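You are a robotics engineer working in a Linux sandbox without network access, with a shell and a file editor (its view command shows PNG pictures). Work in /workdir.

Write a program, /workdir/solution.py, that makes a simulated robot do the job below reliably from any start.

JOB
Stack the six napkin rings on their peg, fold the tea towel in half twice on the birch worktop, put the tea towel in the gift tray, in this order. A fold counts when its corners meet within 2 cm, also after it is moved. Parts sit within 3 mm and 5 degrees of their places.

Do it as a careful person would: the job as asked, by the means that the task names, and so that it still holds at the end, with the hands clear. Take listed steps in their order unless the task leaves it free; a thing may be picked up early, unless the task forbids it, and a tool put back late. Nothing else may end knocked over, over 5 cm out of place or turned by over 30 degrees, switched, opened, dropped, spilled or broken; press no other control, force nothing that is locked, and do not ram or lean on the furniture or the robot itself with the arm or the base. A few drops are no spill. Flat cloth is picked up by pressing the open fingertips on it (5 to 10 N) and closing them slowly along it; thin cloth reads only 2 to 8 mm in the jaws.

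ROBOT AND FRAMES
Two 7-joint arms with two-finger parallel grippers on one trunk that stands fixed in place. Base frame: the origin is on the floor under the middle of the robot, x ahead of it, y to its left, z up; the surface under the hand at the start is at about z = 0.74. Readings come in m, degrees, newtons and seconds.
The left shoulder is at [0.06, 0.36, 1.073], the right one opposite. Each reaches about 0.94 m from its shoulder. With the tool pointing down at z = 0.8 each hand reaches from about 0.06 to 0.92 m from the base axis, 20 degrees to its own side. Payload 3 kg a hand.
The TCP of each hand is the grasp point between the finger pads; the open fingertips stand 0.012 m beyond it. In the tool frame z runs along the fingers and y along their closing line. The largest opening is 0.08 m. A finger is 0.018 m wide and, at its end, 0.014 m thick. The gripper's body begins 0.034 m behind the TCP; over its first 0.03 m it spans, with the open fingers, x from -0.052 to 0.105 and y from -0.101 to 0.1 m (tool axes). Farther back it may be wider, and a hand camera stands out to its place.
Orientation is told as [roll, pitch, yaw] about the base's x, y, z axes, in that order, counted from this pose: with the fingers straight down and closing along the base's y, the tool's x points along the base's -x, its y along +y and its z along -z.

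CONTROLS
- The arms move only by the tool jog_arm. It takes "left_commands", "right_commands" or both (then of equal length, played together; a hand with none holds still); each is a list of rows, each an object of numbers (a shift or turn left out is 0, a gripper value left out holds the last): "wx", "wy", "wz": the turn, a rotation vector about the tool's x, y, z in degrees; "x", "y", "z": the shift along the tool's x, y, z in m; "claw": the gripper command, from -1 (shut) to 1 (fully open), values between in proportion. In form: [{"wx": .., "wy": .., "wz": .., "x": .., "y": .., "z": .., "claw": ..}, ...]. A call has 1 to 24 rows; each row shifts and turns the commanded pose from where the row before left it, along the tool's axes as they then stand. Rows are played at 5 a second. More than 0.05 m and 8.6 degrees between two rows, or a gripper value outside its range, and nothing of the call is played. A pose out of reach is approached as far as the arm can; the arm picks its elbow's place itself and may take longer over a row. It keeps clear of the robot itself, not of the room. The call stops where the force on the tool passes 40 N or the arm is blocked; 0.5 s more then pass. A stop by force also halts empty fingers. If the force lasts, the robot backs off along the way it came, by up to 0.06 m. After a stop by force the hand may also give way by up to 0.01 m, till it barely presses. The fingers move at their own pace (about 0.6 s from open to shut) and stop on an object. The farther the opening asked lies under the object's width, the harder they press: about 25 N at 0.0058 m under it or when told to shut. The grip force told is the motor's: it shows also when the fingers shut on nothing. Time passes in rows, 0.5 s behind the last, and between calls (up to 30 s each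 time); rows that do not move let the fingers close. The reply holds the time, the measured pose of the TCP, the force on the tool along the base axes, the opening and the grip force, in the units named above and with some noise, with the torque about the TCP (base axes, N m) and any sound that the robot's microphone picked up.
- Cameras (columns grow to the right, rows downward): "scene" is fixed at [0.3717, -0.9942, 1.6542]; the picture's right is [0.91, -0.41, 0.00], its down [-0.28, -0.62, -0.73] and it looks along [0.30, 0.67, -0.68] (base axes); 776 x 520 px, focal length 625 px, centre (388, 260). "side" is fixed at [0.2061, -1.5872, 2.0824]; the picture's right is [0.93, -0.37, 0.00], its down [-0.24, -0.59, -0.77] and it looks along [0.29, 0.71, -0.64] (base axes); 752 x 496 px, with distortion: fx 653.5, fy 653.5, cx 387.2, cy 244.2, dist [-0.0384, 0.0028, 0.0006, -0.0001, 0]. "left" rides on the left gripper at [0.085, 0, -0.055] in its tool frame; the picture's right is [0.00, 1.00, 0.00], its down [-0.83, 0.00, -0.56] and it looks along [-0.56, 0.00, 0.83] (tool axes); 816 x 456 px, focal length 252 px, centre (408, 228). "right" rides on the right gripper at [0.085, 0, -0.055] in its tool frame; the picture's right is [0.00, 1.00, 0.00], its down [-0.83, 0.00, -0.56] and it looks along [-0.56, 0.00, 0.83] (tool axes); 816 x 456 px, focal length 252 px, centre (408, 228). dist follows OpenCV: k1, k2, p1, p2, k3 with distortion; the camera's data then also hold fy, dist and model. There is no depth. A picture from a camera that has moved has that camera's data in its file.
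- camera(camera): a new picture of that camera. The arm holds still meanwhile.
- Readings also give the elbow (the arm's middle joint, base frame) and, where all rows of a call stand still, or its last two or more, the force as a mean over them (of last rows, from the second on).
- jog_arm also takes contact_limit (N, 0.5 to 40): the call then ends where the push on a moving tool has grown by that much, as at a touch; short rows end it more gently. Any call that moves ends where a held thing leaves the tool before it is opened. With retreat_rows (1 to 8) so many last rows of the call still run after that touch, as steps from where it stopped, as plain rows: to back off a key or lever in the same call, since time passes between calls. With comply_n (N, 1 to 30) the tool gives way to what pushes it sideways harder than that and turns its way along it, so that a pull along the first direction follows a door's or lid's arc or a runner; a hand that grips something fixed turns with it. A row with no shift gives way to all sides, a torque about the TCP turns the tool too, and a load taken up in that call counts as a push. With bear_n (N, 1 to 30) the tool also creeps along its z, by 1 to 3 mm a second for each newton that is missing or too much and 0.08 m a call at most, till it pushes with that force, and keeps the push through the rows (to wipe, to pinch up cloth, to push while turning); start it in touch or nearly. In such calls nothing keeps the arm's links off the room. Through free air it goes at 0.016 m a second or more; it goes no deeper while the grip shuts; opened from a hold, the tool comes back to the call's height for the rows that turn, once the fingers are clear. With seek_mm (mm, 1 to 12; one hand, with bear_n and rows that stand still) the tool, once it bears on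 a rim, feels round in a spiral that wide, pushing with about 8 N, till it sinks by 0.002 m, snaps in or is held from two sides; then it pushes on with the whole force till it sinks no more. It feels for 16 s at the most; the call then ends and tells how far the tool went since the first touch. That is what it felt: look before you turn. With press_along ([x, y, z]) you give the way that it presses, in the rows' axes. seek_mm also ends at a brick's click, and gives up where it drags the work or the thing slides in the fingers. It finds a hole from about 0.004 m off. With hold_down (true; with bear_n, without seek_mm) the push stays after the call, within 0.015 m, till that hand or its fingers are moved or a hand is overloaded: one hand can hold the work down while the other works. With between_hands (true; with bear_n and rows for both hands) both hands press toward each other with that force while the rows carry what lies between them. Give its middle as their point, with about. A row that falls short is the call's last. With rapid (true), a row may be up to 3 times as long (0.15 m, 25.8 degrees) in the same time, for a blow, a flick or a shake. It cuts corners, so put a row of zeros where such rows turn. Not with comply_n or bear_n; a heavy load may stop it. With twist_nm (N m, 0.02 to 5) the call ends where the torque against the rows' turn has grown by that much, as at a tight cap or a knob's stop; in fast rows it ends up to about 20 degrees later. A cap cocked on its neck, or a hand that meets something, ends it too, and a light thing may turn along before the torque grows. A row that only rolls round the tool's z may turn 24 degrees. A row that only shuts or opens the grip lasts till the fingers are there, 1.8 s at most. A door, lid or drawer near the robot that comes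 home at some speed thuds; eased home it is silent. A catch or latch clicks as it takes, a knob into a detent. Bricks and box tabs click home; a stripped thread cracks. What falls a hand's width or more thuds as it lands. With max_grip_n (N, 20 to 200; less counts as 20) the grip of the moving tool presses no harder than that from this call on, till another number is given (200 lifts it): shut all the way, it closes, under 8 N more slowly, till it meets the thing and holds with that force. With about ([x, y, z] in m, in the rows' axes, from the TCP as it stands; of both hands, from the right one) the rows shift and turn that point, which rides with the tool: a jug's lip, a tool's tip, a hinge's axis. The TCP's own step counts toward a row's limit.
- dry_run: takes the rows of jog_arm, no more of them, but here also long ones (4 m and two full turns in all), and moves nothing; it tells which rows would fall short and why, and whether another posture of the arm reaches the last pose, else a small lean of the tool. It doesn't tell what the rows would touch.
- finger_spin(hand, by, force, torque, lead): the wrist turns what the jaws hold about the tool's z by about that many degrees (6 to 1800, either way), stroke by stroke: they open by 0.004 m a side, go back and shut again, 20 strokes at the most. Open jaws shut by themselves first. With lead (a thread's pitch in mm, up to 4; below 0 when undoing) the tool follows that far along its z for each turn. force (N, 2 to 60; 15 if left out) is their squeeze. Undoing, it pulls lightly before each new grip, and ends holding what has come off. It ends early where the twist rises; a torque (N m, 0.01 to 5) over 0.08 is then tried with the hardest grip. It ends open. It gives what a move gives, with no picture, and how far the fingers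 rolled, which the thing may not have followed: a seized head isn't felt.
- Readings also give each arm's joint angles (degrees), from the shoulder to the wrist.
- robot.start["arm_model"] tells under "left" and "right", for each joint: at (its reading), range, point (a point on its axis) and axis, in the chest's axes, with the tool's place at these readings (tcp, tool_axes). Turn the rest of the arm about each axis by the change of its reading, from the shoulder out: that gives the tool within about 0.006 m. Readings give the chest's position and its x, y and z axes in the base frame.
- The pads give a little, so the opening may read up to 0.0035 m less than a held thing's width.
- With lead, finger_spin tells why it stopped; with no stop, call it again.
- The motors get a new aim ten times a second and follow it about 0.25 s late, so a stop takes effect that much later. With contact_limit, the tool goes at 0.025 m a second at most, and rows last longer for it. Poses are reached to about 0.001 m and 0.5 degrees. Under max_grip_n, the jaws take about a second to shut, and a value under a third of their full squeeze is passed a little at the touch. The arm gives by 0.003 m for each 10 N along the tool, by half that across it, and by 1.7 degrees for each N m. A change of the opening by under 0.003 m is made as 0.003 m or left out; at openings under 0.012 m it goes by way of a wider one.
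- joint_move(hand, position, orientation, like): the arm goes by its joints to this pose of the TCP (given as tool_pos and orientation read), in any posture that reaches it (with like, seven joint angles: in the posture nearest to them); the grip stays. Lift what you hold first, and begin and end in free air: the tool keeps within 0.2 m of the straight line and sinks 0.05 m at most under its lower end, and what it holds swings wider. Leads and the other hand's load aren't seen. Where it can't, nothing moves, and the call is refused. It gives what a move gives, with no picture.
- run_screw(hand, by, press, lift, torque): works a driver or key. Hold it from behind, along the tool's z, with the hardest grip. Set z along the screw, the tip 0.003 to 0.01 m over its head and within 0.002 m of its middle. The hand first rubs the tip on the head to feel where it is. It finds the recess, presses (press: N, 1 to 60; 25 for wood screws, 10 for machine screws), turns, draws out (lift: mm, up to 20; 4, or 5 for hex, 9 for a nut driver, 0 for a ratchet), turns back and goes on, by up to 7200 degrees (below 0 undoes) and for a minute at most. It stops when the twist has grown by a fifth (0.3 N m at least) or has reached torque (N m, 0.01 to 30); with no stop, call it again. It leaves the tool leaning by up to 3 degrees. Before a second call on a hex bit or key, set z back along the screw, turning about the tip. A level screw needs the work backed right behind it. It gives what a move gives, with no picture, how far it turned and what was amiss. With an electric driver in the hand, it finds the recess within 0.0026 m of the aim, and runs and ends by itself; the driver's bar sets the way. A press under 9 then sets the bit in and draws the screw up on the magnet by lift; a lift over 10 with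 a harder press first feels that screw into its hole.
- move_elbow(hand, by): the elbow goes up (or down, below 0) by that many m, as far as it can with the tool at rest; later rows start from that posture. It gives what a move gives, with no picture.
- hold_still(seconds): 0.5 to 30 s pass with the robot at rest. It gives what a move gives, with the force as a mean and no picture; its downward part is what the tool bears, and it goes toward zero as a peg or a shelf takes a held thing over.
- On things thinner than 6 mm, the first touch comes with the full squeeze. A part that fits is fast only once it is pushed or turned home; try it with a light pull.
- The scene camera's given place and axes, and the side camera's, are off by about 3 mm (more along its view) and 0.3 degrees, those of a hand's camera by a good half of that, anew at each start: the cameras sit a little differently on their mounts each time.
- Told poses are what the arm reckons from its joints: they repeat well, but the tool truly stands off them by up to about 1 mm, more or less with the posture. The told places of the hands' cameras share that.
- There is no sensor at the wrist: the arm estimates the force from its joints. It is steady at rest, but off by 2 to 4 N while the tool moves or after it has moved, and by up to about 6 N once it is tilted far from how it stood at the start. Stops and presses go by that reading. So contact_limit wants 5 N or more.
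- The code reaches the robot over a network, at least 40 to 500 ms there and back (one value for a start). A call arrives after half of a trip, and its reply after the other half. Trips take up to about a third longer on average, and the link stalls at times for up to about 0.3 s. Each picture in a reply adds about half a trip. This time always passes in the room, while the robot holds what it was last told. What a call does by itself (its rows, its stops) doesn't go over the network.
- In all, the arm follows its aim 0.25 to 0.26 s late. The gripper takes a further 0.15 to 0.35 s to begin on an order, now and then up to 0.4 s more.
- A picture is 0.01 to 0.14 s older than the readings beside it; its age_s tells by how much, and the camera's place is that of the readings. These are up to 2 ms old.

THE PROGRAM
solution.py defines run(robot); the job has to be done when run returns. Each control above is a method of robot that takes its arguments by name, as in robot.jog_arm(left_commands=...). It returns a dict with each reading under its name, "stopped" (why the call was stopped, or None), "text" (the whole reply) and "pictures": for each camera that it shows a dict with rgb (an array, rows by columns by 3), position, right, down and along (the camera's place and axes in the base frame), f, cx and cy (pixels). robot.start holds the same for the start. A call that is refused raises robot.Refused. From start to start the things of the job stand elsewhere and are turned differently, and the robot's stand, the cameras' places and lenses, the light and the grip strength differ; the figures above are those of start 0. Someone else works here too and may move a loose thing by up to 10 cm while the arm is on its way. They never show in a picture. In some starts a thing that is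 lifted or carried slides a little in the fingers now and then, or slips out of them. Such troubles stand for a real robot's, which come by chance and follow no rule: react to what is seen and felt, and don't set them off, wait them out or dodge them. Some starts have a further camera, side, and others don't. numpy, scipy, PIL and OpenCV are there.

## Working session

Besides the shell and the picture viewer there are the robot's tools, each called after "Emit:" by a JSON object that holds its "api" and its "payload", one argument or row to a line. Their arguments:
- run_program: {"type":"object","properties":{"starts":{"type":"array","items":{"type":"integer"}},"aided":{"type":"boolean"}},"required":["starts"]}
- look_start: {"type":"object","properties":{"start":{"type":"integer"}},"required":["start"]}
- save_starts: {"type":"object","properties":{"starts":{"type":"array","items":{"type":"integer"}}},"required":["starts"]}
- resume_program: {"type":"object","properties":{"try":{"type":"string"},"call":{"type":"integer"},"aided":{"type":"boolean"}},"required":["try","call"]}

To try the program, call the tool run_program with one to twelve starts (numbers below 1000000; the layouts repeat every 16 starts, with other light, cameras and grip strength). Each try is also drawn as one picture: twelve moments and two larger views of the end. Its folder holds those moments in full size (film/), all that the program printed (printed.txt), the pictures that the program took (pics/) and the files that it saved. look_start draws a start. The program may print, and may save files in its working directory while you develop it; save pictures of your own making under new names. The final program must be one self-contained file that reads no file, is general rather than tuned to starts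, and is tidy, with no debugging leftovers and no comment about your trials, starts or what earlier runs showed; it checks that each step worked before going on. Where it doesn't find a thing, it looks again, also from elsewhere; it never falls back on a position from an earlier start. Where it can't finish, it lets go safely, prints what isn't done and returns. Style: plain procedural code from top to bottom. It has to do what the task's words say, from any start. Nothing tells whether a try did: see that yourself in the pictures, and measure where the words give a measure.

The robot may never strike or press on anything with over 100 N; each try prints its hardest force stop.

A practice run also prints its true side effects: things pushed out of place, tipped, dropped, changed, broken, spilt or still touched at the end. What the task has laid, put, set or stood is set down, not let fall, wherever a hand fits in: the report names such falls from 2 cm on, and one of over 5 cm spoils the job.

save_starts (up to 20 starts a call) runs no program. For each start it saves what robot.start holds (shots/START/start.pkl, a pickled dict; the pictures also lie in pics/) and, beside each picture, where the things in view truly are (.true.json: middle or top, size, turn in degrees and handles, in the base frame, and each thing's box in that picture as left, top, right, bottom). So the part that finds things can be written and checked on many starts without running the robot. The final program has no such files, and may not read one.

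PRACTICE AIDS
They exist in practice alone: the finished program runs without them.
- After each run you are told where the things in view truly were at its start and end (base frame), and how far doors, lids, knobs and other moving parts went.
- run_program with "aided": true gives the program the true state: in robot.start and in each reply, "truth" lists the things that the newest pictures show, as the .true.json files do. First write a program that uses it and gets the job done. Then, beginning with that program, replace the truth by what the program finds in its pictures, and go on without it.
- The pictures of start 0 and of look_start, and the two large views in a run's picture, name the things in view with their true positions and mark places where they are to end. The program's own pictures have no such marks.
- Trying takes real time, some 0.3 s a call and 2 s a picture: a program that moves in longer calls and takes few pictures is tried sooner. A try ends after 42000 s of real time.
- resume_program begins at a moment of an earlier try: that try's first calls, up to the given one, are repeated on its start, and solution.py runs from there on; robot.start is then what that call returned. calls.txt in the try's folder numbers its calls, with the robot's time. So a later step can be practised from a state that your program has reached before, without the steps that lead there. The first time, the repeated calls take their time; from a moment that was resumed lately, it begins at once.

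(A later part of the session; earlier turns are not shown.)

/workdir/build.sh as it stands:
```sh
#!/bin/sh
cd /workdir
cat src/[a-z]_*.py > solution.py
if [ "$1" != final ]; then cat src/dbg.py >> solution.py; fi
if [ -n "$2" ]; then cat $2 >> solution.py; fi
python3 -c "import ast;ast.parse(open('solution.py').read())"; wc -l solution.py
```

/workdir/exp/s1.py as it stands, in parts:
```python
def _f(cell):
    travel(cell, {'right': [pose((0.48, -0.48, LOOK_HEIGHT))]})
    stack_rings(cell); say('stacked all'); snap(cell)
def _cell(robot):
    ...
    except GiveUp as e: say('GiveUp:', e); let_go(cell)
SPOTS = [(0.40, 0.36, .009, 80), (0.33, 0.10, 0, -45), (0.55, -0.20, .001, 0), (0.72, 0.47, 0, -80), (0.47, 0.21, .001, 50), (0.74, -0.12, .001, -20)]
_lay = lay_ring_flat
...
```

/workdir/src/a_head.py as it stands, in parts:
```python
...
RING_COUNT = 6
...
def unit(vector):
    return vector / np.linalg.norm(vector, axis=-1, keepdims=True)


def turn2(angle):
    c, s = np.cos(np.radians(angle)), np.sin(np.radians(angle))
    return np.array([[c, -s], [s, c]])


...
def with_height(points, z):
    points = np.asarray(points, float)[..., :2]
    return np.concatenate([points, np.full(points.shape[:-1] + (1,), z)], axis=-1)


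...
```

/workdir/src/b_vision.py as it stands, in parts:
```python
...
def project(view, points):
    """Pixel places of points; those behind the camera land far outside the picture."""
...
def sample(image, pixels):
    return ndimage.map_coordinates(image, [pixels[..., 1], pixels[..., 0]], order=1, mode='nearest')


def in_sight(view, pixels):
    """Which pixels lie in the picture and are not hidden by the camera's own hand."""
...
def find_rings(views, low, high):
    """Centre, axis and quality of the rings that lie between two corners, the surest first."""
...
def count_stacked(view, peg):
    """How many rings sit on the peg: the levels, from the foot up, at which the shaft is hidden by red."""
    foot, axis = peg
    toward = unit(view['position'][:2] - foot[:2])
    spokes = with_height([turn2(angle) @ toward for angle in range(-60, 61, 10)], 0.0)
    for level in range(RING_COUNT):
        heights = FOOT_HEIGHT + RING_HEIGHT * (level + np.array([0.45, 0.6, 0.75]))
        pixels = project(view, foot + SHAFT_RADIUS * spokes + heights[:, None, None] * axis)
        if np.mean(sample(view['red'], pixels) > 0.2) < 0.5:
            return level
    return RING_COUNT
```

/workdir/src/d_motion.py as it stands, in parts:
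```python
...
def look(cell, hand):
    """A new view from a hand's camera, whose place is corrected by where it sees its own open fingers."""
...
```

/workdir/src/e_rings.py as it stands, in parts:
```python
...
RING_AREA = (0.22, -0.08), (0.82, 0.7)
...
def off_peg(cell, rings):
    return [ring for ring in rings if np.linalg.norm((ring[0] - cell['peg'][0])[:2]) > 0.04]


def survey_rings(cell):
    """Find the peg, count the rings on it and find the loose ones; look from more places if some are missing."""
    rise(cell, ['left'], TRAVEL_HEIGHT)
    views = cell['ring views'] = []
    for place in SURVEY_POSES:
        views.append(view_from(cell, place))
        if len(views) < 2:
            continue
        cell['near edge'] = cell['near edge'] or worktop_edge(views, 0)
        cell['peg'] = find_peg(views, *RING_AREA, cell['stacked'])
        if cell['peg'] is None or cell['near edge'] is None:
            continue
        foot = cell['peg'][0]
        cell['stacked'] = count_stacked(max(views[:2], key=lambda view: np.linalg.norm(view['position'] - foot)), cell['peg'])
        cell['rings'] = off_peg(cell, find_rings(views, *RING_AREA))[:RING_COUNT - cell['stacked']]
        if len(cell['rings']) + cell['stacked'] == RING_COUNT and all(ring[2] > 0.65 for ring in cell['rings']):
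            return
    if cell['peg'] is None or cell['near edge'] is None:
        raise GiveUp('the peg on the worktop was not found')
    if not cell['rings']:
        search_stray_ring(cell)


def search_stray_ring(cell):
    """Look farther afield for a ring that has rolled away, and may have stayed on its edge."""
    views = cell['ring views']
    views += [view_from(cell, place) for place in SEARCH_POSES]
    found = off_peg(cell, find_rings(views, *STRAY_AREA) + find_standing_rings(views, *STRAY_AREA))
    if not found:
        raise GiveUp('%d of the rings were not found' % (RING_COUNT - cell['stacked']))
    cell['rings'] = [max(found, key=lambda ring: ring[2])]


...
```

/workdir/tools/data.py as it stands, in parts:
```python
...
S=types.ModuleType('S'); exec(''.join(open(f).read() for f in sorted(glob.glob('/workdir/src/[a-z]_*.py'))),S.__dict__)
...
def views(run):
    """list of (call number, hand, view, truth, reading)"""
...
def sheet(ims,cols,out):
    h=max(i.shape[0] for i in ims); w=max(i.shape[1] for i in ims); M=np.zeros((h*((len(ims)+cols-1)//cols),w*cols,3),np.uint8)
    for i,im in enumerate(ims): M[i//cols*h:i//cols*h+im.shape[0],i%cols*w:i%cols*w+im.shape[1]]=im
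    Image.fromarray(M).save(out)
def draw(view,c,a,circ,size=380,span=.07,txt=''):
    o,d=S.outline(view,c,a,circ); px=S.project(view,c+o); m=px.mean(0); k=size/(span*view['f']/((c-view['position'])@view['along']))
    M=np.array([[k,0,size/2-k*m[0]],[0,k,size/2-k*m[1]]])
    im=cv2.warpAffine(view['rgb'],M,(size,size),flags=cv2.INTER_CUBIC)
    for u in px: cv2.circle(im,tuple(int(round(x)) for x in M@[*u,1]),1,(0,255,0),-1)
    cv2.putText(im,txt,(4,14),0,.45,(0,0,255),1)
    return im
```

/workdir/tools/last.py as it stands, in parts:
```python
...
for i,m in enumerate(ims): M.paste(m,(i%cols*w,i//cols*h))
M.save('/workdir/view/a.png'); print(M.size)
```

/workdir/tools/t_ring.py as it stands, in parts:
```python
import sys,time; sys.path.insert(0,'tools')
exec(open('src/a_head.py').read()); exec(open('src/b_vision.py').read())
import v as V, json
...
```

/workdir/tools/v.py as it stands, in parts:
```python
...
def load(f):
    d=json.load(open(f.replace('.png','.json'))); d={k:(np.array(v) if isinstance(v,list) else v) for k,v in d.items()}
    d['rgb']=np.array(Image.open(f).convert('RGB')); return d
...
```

Emit:
{"api": "resume_program", "payload": {
  "try": "061_start1509",
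  "call": 129,
  "aided": true
}}

```text
start 1509: the program ran to its end; ended at 405 s after 92 calls; force stops 0; side effects: none; picture: runs/063_start1509/film.png
truly, at the start (base frame, m): napkin ring middle [0.326, 0.313, 0.758], turned 90.0 degrees; napkin ring middle [0.313, 0.424, 0.758], turned 114.0 degrees; napkin ring middle [0.404, 0.313, 0.758], turned -130.0 degrees; napkin ring middle [0.56, 0.266, 0.757], turned 59.0 degrees; napkin ring middle [0.474, 0.351, 0.758], turned -86.0 degrees; napkin ring middle [0.511, 0.448, 0.754], turned 43.0 degrees; tea towel middle [0.587, 0.049, 0.741], its own corners [[0.771, 0.275, 0.741], [0.434, 0.289, 0.754], [0.41, -0.168, 0.741], [0.746, -0.185, 0.741]], 100% lying open; birch worktop top [0.648, -0.01, 0.74], turned -90.0 degrees; gift tray top [0.46, -0.387, 0.744], turned -90.0 degrees; wooden peg middle [0.57, 0.355, 0.818], turned -90.0 degrees; ring board middle [0.453, 0.355, 0.744], turned -90.0 degrees
truly, at the end (base frame, m): napkin ring middle [0.57, 0.355, 0.828], turned 70.0 degrees; napkin ring middle [0.57, 0.355, 0.846], turned 125.0 degrees; napkin ring middle [0.569, 0.355, 0.81], turned -131.0 degrees; napkin ring middle [0.569, 0.356, 0.792], turned -11.0 degrees; napkin ring middle [0.569, 0.355, 0.774], turned -108.0 degrees; napkin ring middle [0.568, 0.355, 0.864], turned -34.0 degrees; tea towel middle [0.586, -0.001, 0.741], its own corners [[0.77, 0.224, 0.741], [0.434, 0.243, 0.741], [0.407, -0.217, 0.741], [0.743, -0.236, 0.741]], 100% lying open; birch worktop top [0.648, -0.01, 0.74], turned -90.0 degrees; gift tray top [0.46, -0.387, 0.744], turned -90.0 degrees; wooden peg middle [0.57, 0.355, 0.818], turned -90.0 degrees; card leaflet middle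 [0.942, -0.01, 0.873], turned -90.0 degrees; gift tray middle [0.46, -0.387, 0.752], turned -90.0 degrees; ring board middle [0.453, 0.355, 0.744], turned -90.0 degrees
```

```bash
cd /workdir; grep -E "standing|grasp|picked|STOOD|laid|GiveUp|stacked all|STOP|Error|SOUND" runs/063_start1509/dbg.txt | cut -c1-200
```

```text
[17 t=225] standing ['[0.729 0.028 0.764] tilt 92 q0.67 err [1.6, -0.2, 1.1] true tilt 91']
[17 t=225] grasp [0.729 0.028 0.764] tilt 92 q0.67 err [1.6, -0.2, 1.1] true tilt 91 -> [ 0.729  0.028  0.77  30.     0.    -0.   ] [ 0.157 39.643]
[19 t=244] grasp [0.728 0.028 0.764] tilt 92 q0.67 err [0.8, -0.0, 0.7] true tilt 91 -> [ 0.728  0.028  0.769 30.     0.    -0.   ] [ 0.229 39.792]
[23 t=251] picked ([-0.4, 0.0, 5.1], array([ 1.  , -0.04,  0.04])) w 0.0442 elbow [0.3119, 0.248, 1.247]
[28 t=259] STOOD [([0.399, 0.359, 0.771], 90)]
[43 t=292] standing ['[0.4   0.36  0.769] tilt 90 q0.86 err [0.8, 0.8, -2.1] true tilt 90', '[0.4   0.36  0.769] tilt 90 q0.86 err [0.8, 0.8, -2.1] true tilt 90']
[43 t=292] grasp [0.4   0.36  0.769] tilt 90 q0.86 err [0.8, 0.8, -2.1] true tilt 90 -> [ 0.4    0.36   0.774 80.     0.    -0.   ] [0.114 6.854]
[45 t=313] grasp [0.4  0.36 0.77] tilt 90 q0.73 err [0.8, 0.7, -1.2] true tilt 90 -> [ 0.4    0.36   0.775 80.     0.    -0.   ] [0.114 6.707]
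[49 t=320] STOP jog_arm {} stopped in row 4 (left hand): the held thing left the tool; the commanded pose is now the measured one [0.3998, 0.3588, 0.8674] [-0.9, 3.8, -3.5] [0.4802, -0.4796, 1.0811] [
[49 t=320] picked ([0.7, 0.0, 5.7], array([ 1.  , -0.03,  0.01])) w 0.0 elbow [0.0901, 0.3582, 1.398]
[54 t=329] STOOD [([0.394, 0.324, 0.758], 180)]
[60 t=336] grasp [0.394 0.323 0.755] tilt 11 q0.77 err [0.0, -1.0, -3.4] true tilt 180 -> [  0.394   0.323   0.762 -20.013  -0.599   0.379] [0.111 5.548]
[62 t=341] grasp [0.394 0.323 0.755] tilt 15 q0.67 err [0.4, -1.1, -2.7] true tilt 180 -> [  0.395   0.323   0.763 -20.152   0.814   0.931] [0.111 6.081]
[66 t=349] picked ([0.7, 0.0, 7.2], array([ 0.26, -0.  , -0.97])) w 0.0454 elbow [0.001, 0.368, 1.394]
[90 t=387] standing []
[90 t=387] GiveUp: 1 of the rings were not found
```

```bash
cd /workdir; tail -24 runs/063_start1509/dbg.txt | cut -c1-200; cat > /tmp/t.py <<'E'
exec(open('tools/data.py').read())
vs=[v for v in views('063_start1509') if v[0]>66]
ims=[]
foot=np.array([.5705,.3553,.749])
for n,h,v,t,r in vs[:9]:
    px=S.project(v,foot+[0,0,.09]); k=400/(.16*v['f']/((foot+[0,0,.09]-v['position'])@v['along']))
    M=np.array([[k,0,200-k*px[0]],[0,k,200-k*px[1]]])
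    im=cv2.warpAffine(v['rgb'],M,(400,400),flags=cv2.INTER_CUBIC)
    toward = S.unit(v['position'][:2] - foot[:2]); spokes = S.with_height([S.turn2(a) @ toward for a in range(-60, 61, 10)], 0.0); fr=[]
    for level in range(6):
        hs = S.FOOT_HEIGHT + S.RING_HEIGHT * (level + np.array([0.45, 0.6, 0.75]))
        p = S.project(v, foot + S.SHAFT_RADIUS * spokes + hs[:, None, None] * S.UP); fr.append(np.mean(S.sample(v['red'], p) > 0.2))
    for u in p.reshape(-1,2): cv2.circle(im,tuple(int(round(x)) for x in M@[*u,1]),1,(0,255,0),-1)
    print(n,v['position'],np.round(fr,2)); cv2.putText(im,str(n),(4,14),0,.5,(0,0,255),1); ims.append(im)
sheet(ims[:8],4,'view/a.png')
E
python3 /tmp/t.py
```

```text
[49 t=320] STOP jog_arm {} stopped in row 4 (left hand): the held thing left the tool; the commanded pose is now the measured one [0.3998, 0.3588, 0.8674] [-0.9, 3.8, -3.5] [0.4802, -0.4796, 1.0811] [
[49 t=320] SHORT {'left': [-0.0, 0.001, 0.081, -0.101, -0.128, 0.428]} {'step': 0.03} [-1.3, -9.4, 1.7, 167.0, -0.3, 22.6, 80.7]
[49 t=320] picked ([0.7, 0.0, 5.7], array([ 1.  , -0.03,  0.01])) w 0.0 elbow [0.0901, 0.3582, 1.398]
[54 t=329] STOOD [([0.394, 0.324, 0.758], 180)]
[56 t=332] joint_move [10.2, 4.1, -3.9, 124.7, 0.3, 51.2, 5.9] [0.1639, 0.3471, 1.3821]
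[60 t=336] count 5
[60 t=336] survey 2 views; edges 0.25 0.59 stacked 5 peg [0.5717 0.3553 0.7483] tilt 0.4 err [1.5, 0.8, -0.2] true tilt 0 mount [[-0.8, 0.3, -0.5], [-0.8, 0.2, -0.6]]
[60 t=336]      [0.394 0.323 0.755] tilt 11 q0.77 err [0.0, -1.0, -3.4] true tilt 180
[60 t=336] grasp [0.394 0.323 0.755] tilt 11 q0.77 err [0.0, -1.0, -3.4] true tilt 180 -> [  0.394   0.323   0.762 -20.013  -0.599   0.379] [0.111 5.548]
[62 t=341] grasp [0.394 0.323 0.755] tilt 15 q0.67 err [0.4, -1.1, -2.7] true tilt 180 -> [  0.395   0.323   0.763 -20.152   0.814   0.931] [0.111 6.081]
[66 t=349] picked ([0.7, 0.0, 7.2], array([ 0.26, -0.  , -0.97])) w 0.0454 elbow [0.001, 0.368, 1.394]
[68 t=351] in hand ([-0.6, -0.4, 5.2], array([ 0.04, -0.01, -1.  ]), '[0.586 0.354 0.948] tilt 2 q0.00 err [1.4, 0.5, -1.3] true tilt 179')
[68 t=351] peg True [0.5708 0.355  0.7497] tilt 0.3 err [0.9, 0.3, 1.2] true tilt 0 q0.95
[70 t=354] in hand ([-1.3, 0.2, 5.5], array([ 0.07, -0.01, -1.  ]), '[0.573 0.355 0.904] tilt 2 q0.00 err [2.6, 0.4, -1.6] true tilt 179')
[70 t=354]    low peg [0.5708 0.3555 0.7496] tilt 1.1 err [-0.5, 0.6, 1.1] true tilt 0 q0.78
[72 t=357]    low peg [0.5703 0.3553 0.7492] tilt 1.0 err [2.6, 0.3, -0.3] true tilt 0 q0.77
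[76 t=360] peg True [0.5708 0.3553 0.7495] tilt 0.6 err [0.2, 0.7, 1.0] true tilt 0 q0.96
[76 t=360] count 5
[80 t=364] count 5
[82 t=368] count 5
[84 t=374] count 5
[90 t=387] standing []
[90 t=387] GiveUp: 1 of the rings were not found
[92 t=404] end, real time 421.2374782562256
68 [0.5007 0.3539 1.0082] [1.   1.   1.   1.   0.97 0.  ]
70 [0.4885 0.3554 0.9689] [1. 1. 1. 1. 1. 0.]
72 [0.488  0.3554 0.9326] [1.   1.   1.   1.   1.   0.36]
76 [0.441  0.3553 1.0067] [1. 1. 1. 1. 1. 0.]
78 [0.3025 0.3787 1.067 ] [1.   1.   1.   1.   1.   0.15]
80 [0.446  0.2975 1.0561] [1.   1.   1.   1.   0.97 0.21]
82 [0.575  0.3599 1.0557] [0. 0. 0. 0. 0. 0.]
84 [0.4015 0.1388 1.0631] [1.   1.   0.95 1.   1.   0.72]
86 [ 0.3428 -0.0801  1.0678] [1.   1.   1.   1.   1.   0.92]
```

View /workdir/view/a.png

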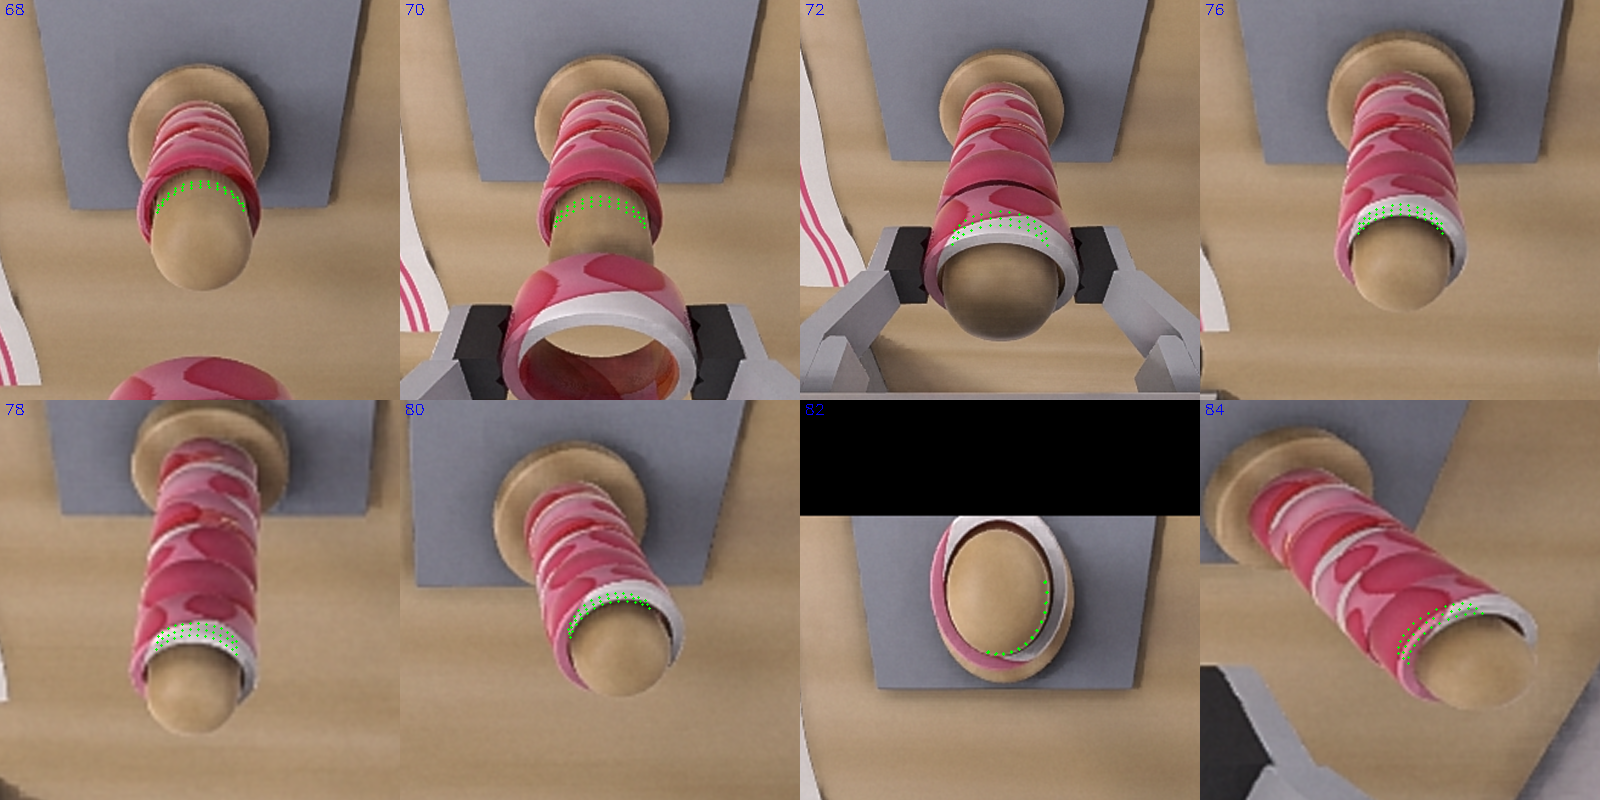

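```bash
cd /workdir; grep -lE "true tilt 1[5-8][0-9]" runs/*/dbg.txt | tr '\n' ' '; echo; cat > /tmp/t.py <<'E'
exec(open('tools/data.py').read())
import os
from multiprocessing import Pool
def one(run):
    out=[]
    try: vs=views(run)
    except Exception as e: return out
    for n,h,v,t,r in vs:
        if h!='left' or not t or r['left_width']<.079: continue
        pg=[x for x in t if x['name']=='wooden peg']
        if not pg or abs(np.array(r['left_orientation'])[[0,2]]).max()>3: continue
        foot=S.with_height(pg[0]['centre'],.749); d=foot-v['position']
        if not(.09<d[0]<.45 and abs(d[1])<.12): continue
        if not S.in_sight(v,S.project(v,foot+[[0,0,.02],[0,0,.12]])).all(): continue
        N=sum(np.linalg.norm((np.array(x['centre'])-foot)[:2])<.006 for x in t if x['name']=='napkin ring')
        foot=foot+np.random.randn(3)*[.001,.001,.0007]
        toward = S.unit(v['position'][:2] - foot[:2]); spokes = S.with_height([S.turn2(a) @ toward for a in range(-60, 61, 10)], 0.0)
        for level in range(min(N+1,6)):
            hs = S.FOOT_HEIGHT + S.RING_HEIGHT * (level + np.array([0.45, 0.6, 0.75]))
            p = S.project(v, foot + S.SHAFT_RADIUS * spokes + hs[:, None, None] * S.UP); R=S.sample(v['red'],p); P=S.sample(v['pale'],p)
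            out.append((run,n,level,level<N,np.mean(R>.2),*[np.mean((R>.2)|(P>th)) for th in (.12,.16,.2,.25)]))
    return out
runs=[os.path.basename(d) for k in ('053','059','063') for d in sorted(glob.glob(f'runs/{k}_*'))]
with Pool(6) as P: res=sum(P.map(one,runs),[])
for cov in (True,False):
    A=np.array([r[4:] for r in res if r[3]==cov]); print(cov,len(A)); print(np.percentile(A,[0,1,5,50,95,99,100],axis=0).T)
print(sorted([r for r in res if not r[3]],key=lambda r:-r[6])[:5]); print(sorted([r for r in res if r[3]],key=lambda r:r[6])[:5])
E
python3 /tmp/t.py 2>&1 | sed 's/np.float64//g; s/np.True_/T/g; s/np.False_/F/g' | sed -E 's/(\.[0-9]{2})[0-9]+/\1/g'
```

```text
runs/063_start1509/dbg.txt 
Still running in the background as job /tmp/bash_jobs.1000/c5d0f1b3b30b (pid 21854).
```

```bash
cat /tmp/bash_jobs.1000/c5d0f1b3b30b/stdout | tail -20; cat /tmp/bash_jobs.1000/c5d0f1b3b30b/rc; ps aux | grep t.py | head -8; nproc
```

```text
runs/063_start1509/dbg.txt 
agent    22016  0.0  0.0   4320  2688 ?        S    13:21   0:00 grep t.py
2cat: /tmp/bash_jobs.1000/c5d0f1b3b30b/rc: No such file or directory
```

```bash
kill -- -$(cat /tmp/bash_jobs.1000/c5d0f1b3b30b/pid); cd /workdir; cat > /tmp/t.py <<'E'
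exec(open('tools/data.py').read())
import os
def one(run):
    out=[]
    L=pickle.load(open(f'runs/{run}/log.pkl','rb')); files=[f for f in sorted(glob.glob(f'runs/{run}/pics/*.png'),key=lambda f:int(f.split('/')[-1].split('_')[0])) if not f.split('/')[-1].startswith('000')]
    cams=[l for l in L if l[1]=='camera']; files=files[len(files)-len(cams):]; k=0; last=None; mount={'left':[],'right':[]}
    for n,name,kw,r in L:
        if 'left_tool_pos' in r: last=r
        if name!='camera': continue
        f=files[k]; k+=1; t=r.get('truth')
        if kw['camera']!='left' or not t or last['left_width']<.079: continue
        pg=[x for x in t if x['name']=='wooden peg']
        if not pg or abs(np.array(last['left_orientation'])[[0,2]]).max()>3 or last['left_tool_pos'][2]>1.02: continue
        foot=S.with_height(pg[0]['centre'],.749); d=foot-json.load(open(f[:-3]+'json'))['position']
        if not(.09<d[0]<.45 and abs(d[1])<.12): continue
        p=V.load(f)
        class R:
            def camera(self,camera): return {'pictures':{camera:p}}
        v=S.look({'robot':R(),'now':last,'mount':mount},'left')
        if not S.in_sight(v,S.project(v,foot+[[0,0,.02],[0,0,.12]])).all(): continue
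        N=sum(np.linalg.norm((np.array(x['centre'])-foot)[:2])<.006 for x in t if x['name']=='napkin ring')
        foot=foot+np.random.randn(3)*[.001,.001,.0007]
        toward = S.unit(v['position'][:2] - foot[:2]); spokes = S.with_height([S.turn2(a) @ toward for a in range(-60, 61, 10)], 0.0)
        for level in range(min(N+1,6)):
            hs = S.FOOT_HEIGHT + S.RING_HEIGHT * (level + np.array([0.45, 0.6, 0.75]))
            px = S.project(v, foot + S.SHAFT_RADIUS * spokes + hs[:, None, None] * S.UP); Rr=S.sample(v['red'],px); P=S.sample(v['pale'],px)
            out.append((run,n,level,bool(level<N),*[round(float(x),2) for x in (np.mean(Rr>.2),*[np.mean((Rr>.2)|(P>th)) for th in (.12,.16,.2,.25)])]))
    return out
runs=[os.path.basename(d) for k in ('053','059','063') for d in sorted(glob.glob(f'runs/{k}_*'))]
res=sum(map(one,runs),[])
for cov in (True,False):
    A=np.array([r[4:] for r in res if r[3]==cov]); print(cov,len(A)); print(np.percentile(A,[0,1,5,50,95,99,100],axis=0).T)
print(sorted([r for r in res if not r[3]],key=lambda r:-r[6])[:5]); print(sorted([r for r in res if r[3]],key=lambda r:r[6])[:5])
E
timeout 400 python3 /tmp/t.py
```

```text
True 569
[[0.     0.704  0.908  1.     1.     1.     1.    ]
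 [0.51   0.82   0.95   1.     1.     1.     1.    ]
 [0.51   0.7944 0.95   1.     1.     1.     1.    ]
 [0.51   0.7944 0.95   1.     1.     1.     1.    ]
 [0.51   0.7944 0.92   1.     1.     1.     1.    ]]
False 176
[[0.   0.   0.   0.   0.08 0.1  0.15]
 [0.   0.   0.   0.   0.08 0.1  0.15]
 [0.   0.   0.   0.   0.08 0.1  0.15]
 [0.   0.   0.   0.   0.08 0.1  0.15]
 [0.   0.   0.   0.   0.08 0.1  0.15]]
[('059_start1472', 124, 5, False, 0.15, 0.15, 0.15, 0.15, 0.15), ('053_start1458', 69, 2, False, 0.1, 0.1, 0.1, 0.1, 0.1), ('053_start1465', 87, 3, False, 0.1, 0.1, 0.1, 0.1, 0.1), ('053_start1456', 85, 3, False, 0.08, 0.08, 0.08, 0.08, 0.08), ('053_start1456', 101, 4, False, 0.08, 0.08, 0.08, 0.08, 0.08)]
[('053_start1464', 53, 0, True, 0.51, 0.51, 0.51, 0.51, 0.51), ('053_start1464', 69, 1, True, 0.67, 0.67, 0.67, 0.67, 0.67), ('059_start1472', 92, 2, True, 0.67, 0.67, 0.67, 0.67, 0.67), ('063_start1509', 80, 5, True, 0.18, 0.82, 0.67, 0.67, 0.59), ('059_start1481', 101, 3, True, 0.72, 0.72, 0.72, 0.72, 0.72)]
```

```bash
cd /workdir; python3 - <<'E'
p='src/b_vision.py'; s=open(p).read()
s=s.replace('''at which the shaft is hidden by red."""''','''at which the shaft is hidden by red or white."""''')
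s=s.replace('''        if np.mean(sample(view['red'], pixels) > 0.2) < 0.5:
''','''        if np.mean((sample(view['red'], pixels) > 0.2) | (sample(view['pale'], pixels) > 0.12)) < 0.35:
''')
open(p,'w').write(s)
E
sed -i 's/SPOTS = \[(0.40, 0.36, .009, 80), /SPOTS = [/' exp/s1.py; ./build.sh dbg exp/s1.py
```

```text
1594 solution.py
```

Emit:
{"api": "resume_program", "payload": {
  "try": "061_start1509",
  "call": 129,
  "aided": true
}}

```text
start 1509: the program ran to its end; ended at 469 s after 139 calls; force stops 0; side effects: none; picture: runs/064_start1509/film.png
truly, at the start (base frame, m): napkin ring middle [0.326, 0.313, 0.758], turned 90.0 degrees; napkin ring middle [0.313, 0.424, 0.758], turned 114.0 degrees; napkin ring middle [0.404, 0.313, 0.758], turned -130.0 degrees; napkin ring middle [0.56, 0.266, 0.757], turned 59.0 degrees; napkin ring middle [0.474, 0.351, 0.758], turned -86.0 degrees; napkin ring middle [0.511, 0.448, 0.754], turned 43.0 degrees; tea towel middle [0.587, 0.049, 0.741], its own corners [[0.771, 0.275, 0.741], [0.434, 0.289, 0.754], [0.41, -0.168, 0.741], [0.746, -0.185, 0.741]], 100% lying open; birch worktop top [0.648, -0.01, 0.74], turned -90.0 degrees; gift tray top [0.46, -0.387, 0.744], turned -90.0 degrees; wooden peg middle [0.57, 0.355, 0.818], turned -90.0 degrees; ring board middle [0.453, 0.355, 0.744], turned -90.0 degrees
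truly, at the end (base frame, m): napkin ring middle [0.57, 0.355, 0.828], turned 70.0 degrees; napkin ring middle [0.57, 0.355, 0.846], turned 125.0 degrees; napkin ring middle [0.569, 0.355, 0.81], turned -131.0 degrees; napkin ring middle [0.569, 0.356, 0.792], turned -11.0 degrees; napkin ring middle [0.569, 0.355, 0.774], turned -108.0 degrees; napkin ring middle [0.329, 0.101, 0.762], turned -135.0 degrees; tea towel middle [0.586, -0.001, 0.741], its own corners [[0.77, 0.224, 0.741], [0.434, 0.243, 0.741], [0.407, -0.217, 0.741], [0.743, -0.236, 0.741]], 100% lying open; birch worktop top [0.648, -0.01, 0.74], turned -90.0 degrees; gift tray top [0.46, -0.387, 0.744], turned -90.0 degrees; gift tray middle [0.46, -0.387, 0.752], turned -90.0 degrees; ring board middle [0.453, 0.355, 0.744], turned -90.0 degrees; wooden peg middle [0.57, 0.355, 0.818], turned -90.0 degrees
```

```bash
cd /workdir; grep -E "standing|grasp|picked|STOOD|laid|GiveUp|stacked all|STOP|Error|SOUND" runs/064_start1509/dbg.txt | cut -c1-170
```

```text
[17 t=227] standing ['[0.729 0.028 0.764] tilt 91 q0.66 err [1.6, -0.3, 1.1] true tilt 91']
[17 t=227] grasp [0.729 0.028 0.764] tilt 91 q0.66 err [1.6, -0.3, 1.1] true tilt 91 -> [ 0.729  0.028  0.77  30.     0.    -0.   ] [ 0.157 39.641]
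[19 t=245] grasp [0.728 0.028 0.763] tilt 92 q0.65 err [0.9, 0.1, 0.4] true tilt 91 -> [ 0.728  0.028  0.769 30.     0.    -0.   ] [ 0.23  39.758]
[23 t=252] picked ([-0.1, -0.0, 5.1], array([ 1.  , -0.04,  0.03])) w 0.044 elbow [0.313, 0.248, 1.246]
[25 t=257] STOP jog_arm {'contact_limit': 6} stopped in row 4 (left hand): the force on the tool changed by as much as was asked; the commanded pose now lies on the row's
[28 t=260] STOOD [([0.329, 0.101, 0.762], 90)]
[32 t=264] grasp [0.332 0.096 0.757] tilt 38 q0.91 err [2.9, -5.3, -4.7] true tilt 90 -> [ 0.336  0.096  0.763  0.058 33.088  1.308] [ 0.13  34.526]
[34 t=269] picked None w 0.0638 elbow [0.232, 0.295, 1.343]
[39 t=275] grasp [0.331 0.096 0.757] tilt 38 q0.89 err [2.2, -5.0, -4.7] true tilt 90 -> [ 0.335  0.096  0.763  0.076 33.073  1.71 ] [ 0.131 34.227]
[41 t=281] picked None w 0.0638 elbow [0.2321, 0.298, 1.3439]
[46 t=287] grasp [0.331 0.096 0.757] tilt 38 q0.92 err [1.9, -5.1, -4.8] true tilt 90 -> [ 0.335  0.096  0.763  0.073 32.968  1.641] [ 0.132 34.121]
[48 t=292] picked None w 0.0638 elbow [0.232, 0.299, 1.3439]
[53 t=298] grasp [0.331 0.096 0.757] tilt 38 q0.89 err [2.0, -5.3, -4.7] true tilt 90 -> [   0.335    0.094    0.768 -153.028   20.38    -8.237] [ 0.133 30.55 ]
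[55 t=306] picked None w 0.0638 elbow [0.2009, 0.2869, 1.3581]
[61 t=316] grasp [0.331 0.095 0.757] tilt 38 q0.93 err [1.8, -5.6, -4.7] true tilt 90 -> [ 0.335  0.096  0.763  0.072 33.408  1.623] [ 0.128 34.628]
[63 t=322] picked None w 0.0638 elbow [0.2241, 0.2849, 1.3449]
[68 t=328] grasp [0.331 0.096 0.757] tilt 38 q0.89 err [2.2, -5.1, -4.7] true tilt 90 -> [   0.335    0.094    0.767 -153.092   20.175   -8.761] [ 0.126 30.677]
[70 t=336] picked None w 0.0638 elbow [0.192, 0.277, 1.3601]
[75 t=344] grasp [0.331 0.096 0.757] tilt 38 q0.89 err [1.8, -5.4, -4.7] true tilt 90 -> [ 0.335  0.096  0.763  0.079 33.333  1.78 ] [ 0.134 34.272]
[77 t=350] picked None w 0.0638 elbow [0.2361, 0.3029, 1.3421]
[82 t=356] grasp [0.331 0.096 0.757] tilt 38 q0.91 err [2.0, -4.9, -4.7] true tilt 90 -> [   0.335    0.094    0.767 -153.111   19.99    -8.991] [ 0.135 30.671]
[84 t=366] picked None w 0.0638 elbow [0.2029, 0.288, 1.3579]
[90 t=375] grasp [0.332 0.096 0.757] tilt 39 q0.89 err [2.7, -5.4, -4.8] true tilt 90 -> [ 0.336  0.096  0.763  0.077 33.526  1.73 ] [ 0.125 34.914]
[92 t=381] picked None w 0.0638 elbow [0.2271, 0.285, 1.343]
[97 t=388] grasp [0.331 0.096 0.757] tilt 38 q0.92 err [2.3, -4.9, -4.7] true tilt 90 -> [   0.335    0.094    0.768 -153.054   19.919   -8.66 ] [ 0.126 30.459]
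[99 t=397] picked None w 0.0638 elbow [0.191, 0.2769, 1.3599]
[104 t=405] grasp [0.331 0.095 0.757] tilt 39 q0.88 err [2.1, -5.7, -4.8] true tilt 90 -> [ 0.335  0.096  0.763  0.08  33.474  1.81 ] [ 0.134 34.426]
[106 t=411] picked None w 0.0638 elbow [0.2381, 0.3031, 1.3409]
[111 t=416] grasp [0.331 0.096 0.757] tilt 38 q0.91 err [2.2, -4.6, -4.7] true tilt 90 -> [  0.335   0.094   0.767  35.937  21.698 -11.834] [ 0.134 33.239]
[113 t=422] picked None w 0.0638 elbow [0.2191, 0.2939, 1.3508]
[120 t=431] grasp [0.331 0.095 0.757] tilt 38 q0.93 err [1.9, -5.6, -4.7] true tilt 90 -> [   0.335    0.094    0.767 -153.008   20.788   -7.88 ] [ 0.132 30.63 ]
[122 t=440] picked None w 0.0638 elbow [0.199, 0.2859, 1.359]
[128 t=449] grasp [0.331 0.096 0.757] tilt 38 q0.89 err [2.2, -5.4, -4.8] true tilt 90 -> [ 0.335  0.096  0.763  0.074 33.387  1.666] [ 0.128 34.652]
[130 t=454] picked None w 0.0638 elbow [0.2241, 0.2839, 1.345]
[135 t=461] grasp [0.331 0.096 0.757] tilt 38 q0.92 err [2.2, -5.0, -4.7] true tilt 90 -> [  0.335   0.094   0.767  35.958  21.81  -11.598] [ 0.126 33.072]
[137 t=466] picked None w 0.0638 elbow [0.2059, 0.276, 1.3531]
[137 t=466] GiveUp: the rings could not all be stacked
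```

```bash
cd /workdir; python3 - <<'E'
p='src/e_rings.py'; s=open(p).read()
s=s.replace('''def survey_rings(cell):
    """Find the peg, count the rings on it and find the loose ones; look from more places if some are missing."""
''','''def times_missed(cell, ring):
    return sum(np.linalg.norm(ring[0][:2] - grasp[:2]) < 0.02 for grasp in cell['missed'])


def survey_rings(cell):
    """Find the peg, count the rings on it and find the loose ones; look from more places if some are missing.

    A ring that was missed twice may not lie as it seems to, and is left for a thorough search.
    """
''')
s=s.replace('''        cell['rings'] = off_peg(cell, find_rings(views, *RING_AREA))[:RING_COUNT - cell['stacked']]
''','''        loose = [ring for ring in off_peg(cell, find_rings(views, *RING_AREA)) if times_missed(cell, ring) < 2]
        cell['rings'] = loose[:RING_COUNT - cell['stacked']]
''')
s=s.replace('''    cell['rings'] = [max(found, key=lambda ring: ring[2])]
''','''    cell['rings'] = [max(found, key=lambda ring: ring[2] - 0.05 * times_missed(cell, ring))]
''')
open(p,'w').write(s)
E
sed -i 's/    stack_rings(cell); say/    for k in range(2):\n        try: stack_rings(cell); break\n        except GiveUp as e: say("GiveUp", e)\n    say/' exp/s1.py; ./build.sh dbg exp/s1.py; sed -n 1,66p src/e_rings.py
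```

```text
1605 solution.py
# ---------------------------------------------------------------- stacking the rings

TRAVEL_HEIGHT = BOARD_TOP + PEG_HEIGHT + 0.06
RING_OPENING = 0.064
RING_AREA = (0.22, -0.08), (0.82, 0.7)
STRAY_AREA = (0.22, -0.25), (0.82, 0.7)
SURVEY_POSES = [pose((0.38, 0.38, 1.0), lean=(8, 0)), pose((0.53, 0.3, 1.0)),
                pose((0.66, 0.36, 1.0)), pose((0.48, 0.14, 1.0), lean=(8, 0))]
SEARCH_POSES = [pose((0.42, -0.08, 1.0), lean=(8, 0)), pose((0.66, -0.04, 1.0)), pose((0.72, 0.18, 1.0))]


def view_from(cell, place):
    straighten(cell)
    travel(cell, {'left': [place]}, width=0.08)
    return look(cell, 'left')


def off_peg(cell, rings):
    return [ring for ring in rings if np.linalg.norm((ring[0] - cell['peg'][0])[:2]) > 0.04]


def times_missed(cell, ring):
    return sum(np.linalg.norm(ring[0][:2] - grasp[:2]) < 0.02 for grasp in cell['missed'])


def survey_rings(cell):
    """Find the peg, count the rings on it and find the loose ones; look from more places if some are missing.

    A ring that was missed twice may not lie as it seems to, and is left for a thorough search.
    """
    rise(cell, ['left'], TRAVEL_HEIGHT)
    views = cell['ring views'] = []
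    for place in SURVEY_POSES:
        views.append(view_from(cell, place))
        if len(views) < 2:
            continue
        cell['near edge'] = cell['near edge'] or worktop_edge(views, 0)
        cell['peg'] = find_peg(views, *RING_AREA, cell['stacked'])
        if cell['peg'] is None or cell['near edge'] is None:
            continue
        foot = cell['peg'][0]
        cell['stacked'] = count_stacked(max(views[:2], key=lambda view: np.linalg.norm(view['position'] - foot)), cell['peg'])
        loose = [ring for ring in off_peg(cell, find_rings(views, *RING_AREA)) if times_missed(cell, ring) < 2]
        cell['rings'] = loose[:RING_COUNT - cell['stacked']]
        if len(cell['rings']) + cell['stacked'] == RING_COUNT and all(ring[2] > 0.65 for ring in cell['rings']):
            return
    if cell['peg'] is None or cell['near edge'] is None:
        raise GiveUp('the peg on the worktop was not found')
    if not cell['rings']:
        search_stray_ring(cell)


def search_stray_ring(cell):
    """Look farther afield for a ring that has rolled away, and may have stayed on its edge."""
    views = cell['ring views']
    views += [view_from(cell, place) for place in SEARCH_POSES]
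    found = off_peg(cell, find_rings(views, *STRAY_AREA) + find_standing_rings(views, *STRAY_AREA))
    if not found:
        raise GiveUp('%d of the rings were not found' % (RING_COUNT - cell['stacked']))
    cell['rings'] = [max(found, key=lambda ring: ring[2] - 0.05 * times_missed(cell, ring))]


def box_distance(points, boxes):
    """The distance of each point from the nearest of some boxes, below zero inside one."""
    beyond = np.maximum(boxes[:, None, 0] - points, points - boxes[:, None, 1])
    return (np.linalg.norm(np.maximum(beyond, 0), axis=2) + np.minimum(beyond.max(axis=2), 0)).min(axis=0)
```

Emit:
{"api": "resume_program", "payload": {
  "try": "061_start1509",
  "call": 129,
  "aided": true
}}

```text
start 1509: the program ran to its end; ended at 537 s after 151 calls; force stops 0; side effects: none; picture: runs/065_start1509/film.png
truly, at the start (base frame, m): napkin ring middle [0.326, 0.313, 0.758], turned 90.0 degrees; napkin ring middle [0.313, 0.424, 0.758], turned 114.0 degrees; napkin ring middle [0.404, 0.313, 0.758], turned -130.0 degrees; napkin ring middle [0.56, 0.266, 0.757], turned 59.0 degrees; napkin ring middle [0.474, 0.351, 0.758], turned -86.0 degrees; napkin ring middle [0.511, 0.448, 0.754], turned 43.0 degrees; tea towel middle [0.587, 0.049, 0.741], its own corners [[0.771, 0.275, 0.741], [0.434, 0.289, 0.754], [0.41, -0.168, 0.741], [0.746, -0.185, 0.741]], 100% lying open; birch worktop top [0.648, -0.01, 0.74], turned -90.0 degrees; gift tray top [0.46, -0.387, 0.744], turned -90.0 degrees; wooden peg middle [0.57, 0.355, 0.818], turned -90.0 degrees; ring board middle [0.453, 0.355, 0.744], turned -90.0 degrees
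truly, at the end (base frame, m): napkin ring middle [0.57, 0.355, 0.828], turned 70.0 degrees; napkin ring middle [0.57, 0.355, 0.846], turned 125.0 degrees; napkin ring middle [0.569, 0.355, 0.81], turned -131.0 degrees; napkin ring middle [0.569, 0.356, 0.792], turned -11.0 degrees; napkin ring middle [0.569, 0.355, 0.774], turned -108.0 degrees; napkin ring middle [0.471, 0.207, 0.763], turned -53.0 degrees; tea towel middle [0.586, -0.001, 0.741], its own corners [[0.77, 0.224, 0.741], [0.434, 0.243, 0.741], [0.407, -0.217, 0.741], [0.743, -0.236, 0.741]], 100% lying open; birch worktop top [0.648, -0.01, 0.74], turned -90.0 degrees; gift tray top [0.46, -0.387, 0.744], turned -90.0 degrees; card leaflet middle [0.942, -0.01, 0.873], turned -90.0 degrees; gift tray middle [0.46, -0.387, 0.752], turned -90.0 degrees
```

```bash
cd /workdir; grep -E "standing|grasp|picked|STOOD|laid|GiveUp|stacked all|STOP|Error|SOUND" runs/065_start1509/dbg.txt | cut -c1-150
```

```text
[17 t=224] standing ['[0.728 0.028 0.764] tilt 92 q0.67 err [1.5, 0.1, 1.3] true tilt 91']
[17 t=224] grasp [0.728 0.028 0.764] tilt 92 q0.67 err [1.5, 0.1, 1.3] true tilt 91 -> [ 0.728  0.028  0.77  30.     0.    -0.   ] [ 0.158 39.747]
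[19 t=242] grasp [0.728 0.028 0.763] tilt 92 q0.66 err [0.9, 0.1, 0.4] true tilt 91 -> [ 0.728  0.028  0.769 30.     0.    -0.   ] [ 0.23  39.791]
[23 t=250] picked ([-1.1, 0.0, 5.6], array([ 1.  , -0.04,  0.03])) w 0.0442 elbow [0.312, 0.2461, 1.2459]
[28 t=257] STOOD [([0.329, 0.101, 0.763], 90)]
[32 t=262] grasp [0.331 0.094 0.757] tilt 39 q0.88 err [1.7, -6.6, -5.7] true tilt 90 -> [ 0.334  0.095  0.763  0.057 33.796  1.277] [ 0.13  34.985]
[34 t=268] picked None w 0.0641 elbow [0.2338, 0.2919, 1.3409]
[39 t=274] grasp [0.331 0.094 0.757] tilt 39 q0.88 err [1.9, -7.3, -5.7] true tilt 90 -> [ 0.335  0.094  0.764  0.107 34.135  2.401] [ 0.13  34.943]
[41 t=279] picked None w 0.0641 elbow [0.235, 0.296, 1.341]
[56 t=310] standing ['[0.329 0.101 0.764] tilt 92 q0.85 err [0.4, -0.4, 0.8] true tilt 90']
[56 t=310] grasp [0.329 0.101 0.764] tilt 92 q0.85 err [0.4, -0.4, 0.8] true tilt 90 -> [  0.329   0.101   0.769 -40.      0.     -0.   ] [ 0.143 12.9
[58 t=329] grasp [0.329 0.1   0.763] tilt 90 q0.78 err [0.4, -0.6, 0.5] true tilt 90 -> [  0.329   0.1     0.769 -40.      0.     -0.   ] [ 0.153 12.9
[62 t=337] picked ([0.3, 0.0, 5.8], array([-1.  , -0.03, -0.  ])) w 0.044 elbow [-0.0088, 0.321, 1.39]
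[67 t=344] STOOD [([0.549, -0.2, 0.763], 90)]
[82 t=376] standing ['[ 0.55  -0.2    0.766] tilt 93 q0.63 err [0.8, 0.2, 3.2] true tilt 90']
[82 t=376] grasp [ 0.55  -0.2    0.766] tilt 93 q0.63 err [0.8, 0.2, 3.2] true tilt 90 -> [ 0.55  -0.2    0.772  0.     0.    -0.   ] [ 0.157 39.539]
[84 t=395] grasp [ 0.549 -0.2    0.764] tilt 91 q0.55 err [0.5, -0.1, 1.2] true tilt 90 -> [ 0.549 -0.2    0.77   0.     0.    -0.   ] [ 0.305 39.473]
[88 t=402] STOP jog_arm {} stopped in row 4 (left hand): the held thing left the tool; the commanded pose is now the measured one [0.5492, -0.2006, 0.
[88 t=402] picked ([-0.1, -0.0, 4.7], array([-1.  ,  0.02,  0.02])) w 0.0221 elbow [0.2759, 0.1599, 1.2139]
[93 t=411] STOOD [([0.55, -0.199, 0.763], 89)]
[109 t=438] standing ['[ 0.551 -0.2    0.765] tilt 91 q0.57 err [0.9, -1.1, 2.2] true tilt 89']
[109 t=438] grasp [ 0.551 -0.2    0.765] tilt 91 q0.57 err [0.9, -1.1, 2.2] true tilt 89 -> [ 0.551 -0.2    0.771  0.     0.    -0.   ] [ 0.158 39.322
[111 t=452] grasp [ 0.55  -0.2    0.764] tilt 91 q0.56 err [0.5, -0.9, 1.1] true tilt 89 -> [ 0.55 -0.2   0.77  0.    0.   -0.  ] [ 0.306 39.434]
[115 t=459] picked ([-0.4, -0.0, 4.5], array([-1.  ,  0.04,  0.01])) w 0.0442 elbow [0.2661, 0.172, 1.243]
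[120 t=468] STOOD [([0.471, 0.209, 0.763], 91)]
[135 t=500] standing ['[0.471 0.208 0.763] tilt 90 q0.56 err [0.2, -0.8, 0.0] true tilt 91']
[135 t=500] grasp [0.471 0.208 0.763] tilt 90 q0.56 err [0.2, -0.8, 0.0] true tilt 91 -> [ 0.471  0.208  0.769 30.     0.    -0.   ] [ 0.14  24.613]
[137 t=518] grasp [0.471 0.209 0.763] tilt 92 q0.56 err [0.5, -0.1, 0.1] true tilt 91 -> [ 0.471  0.209  0.769 40.     0.    -0.   ] [ 0.14 24.59]
[141 t=525] STOP jog_arm {} stopped in row 4 (left hand): the held thing left the tool; the commanded pose is now the measured one [0.4713, 0.2086, 0.
[141 t=525] picked ([0.2, 0.0, 5.6], array([1.  , 0.02, 0.03])) w 0.0025 elbow [0.164, 0.327, 1.3811]
[147 t=535] GiveUp a hand cannot get to its place (None)
[150 t=537] GiveUp a hand cannot get to its place (None)
[150 t=537] stacked all
```

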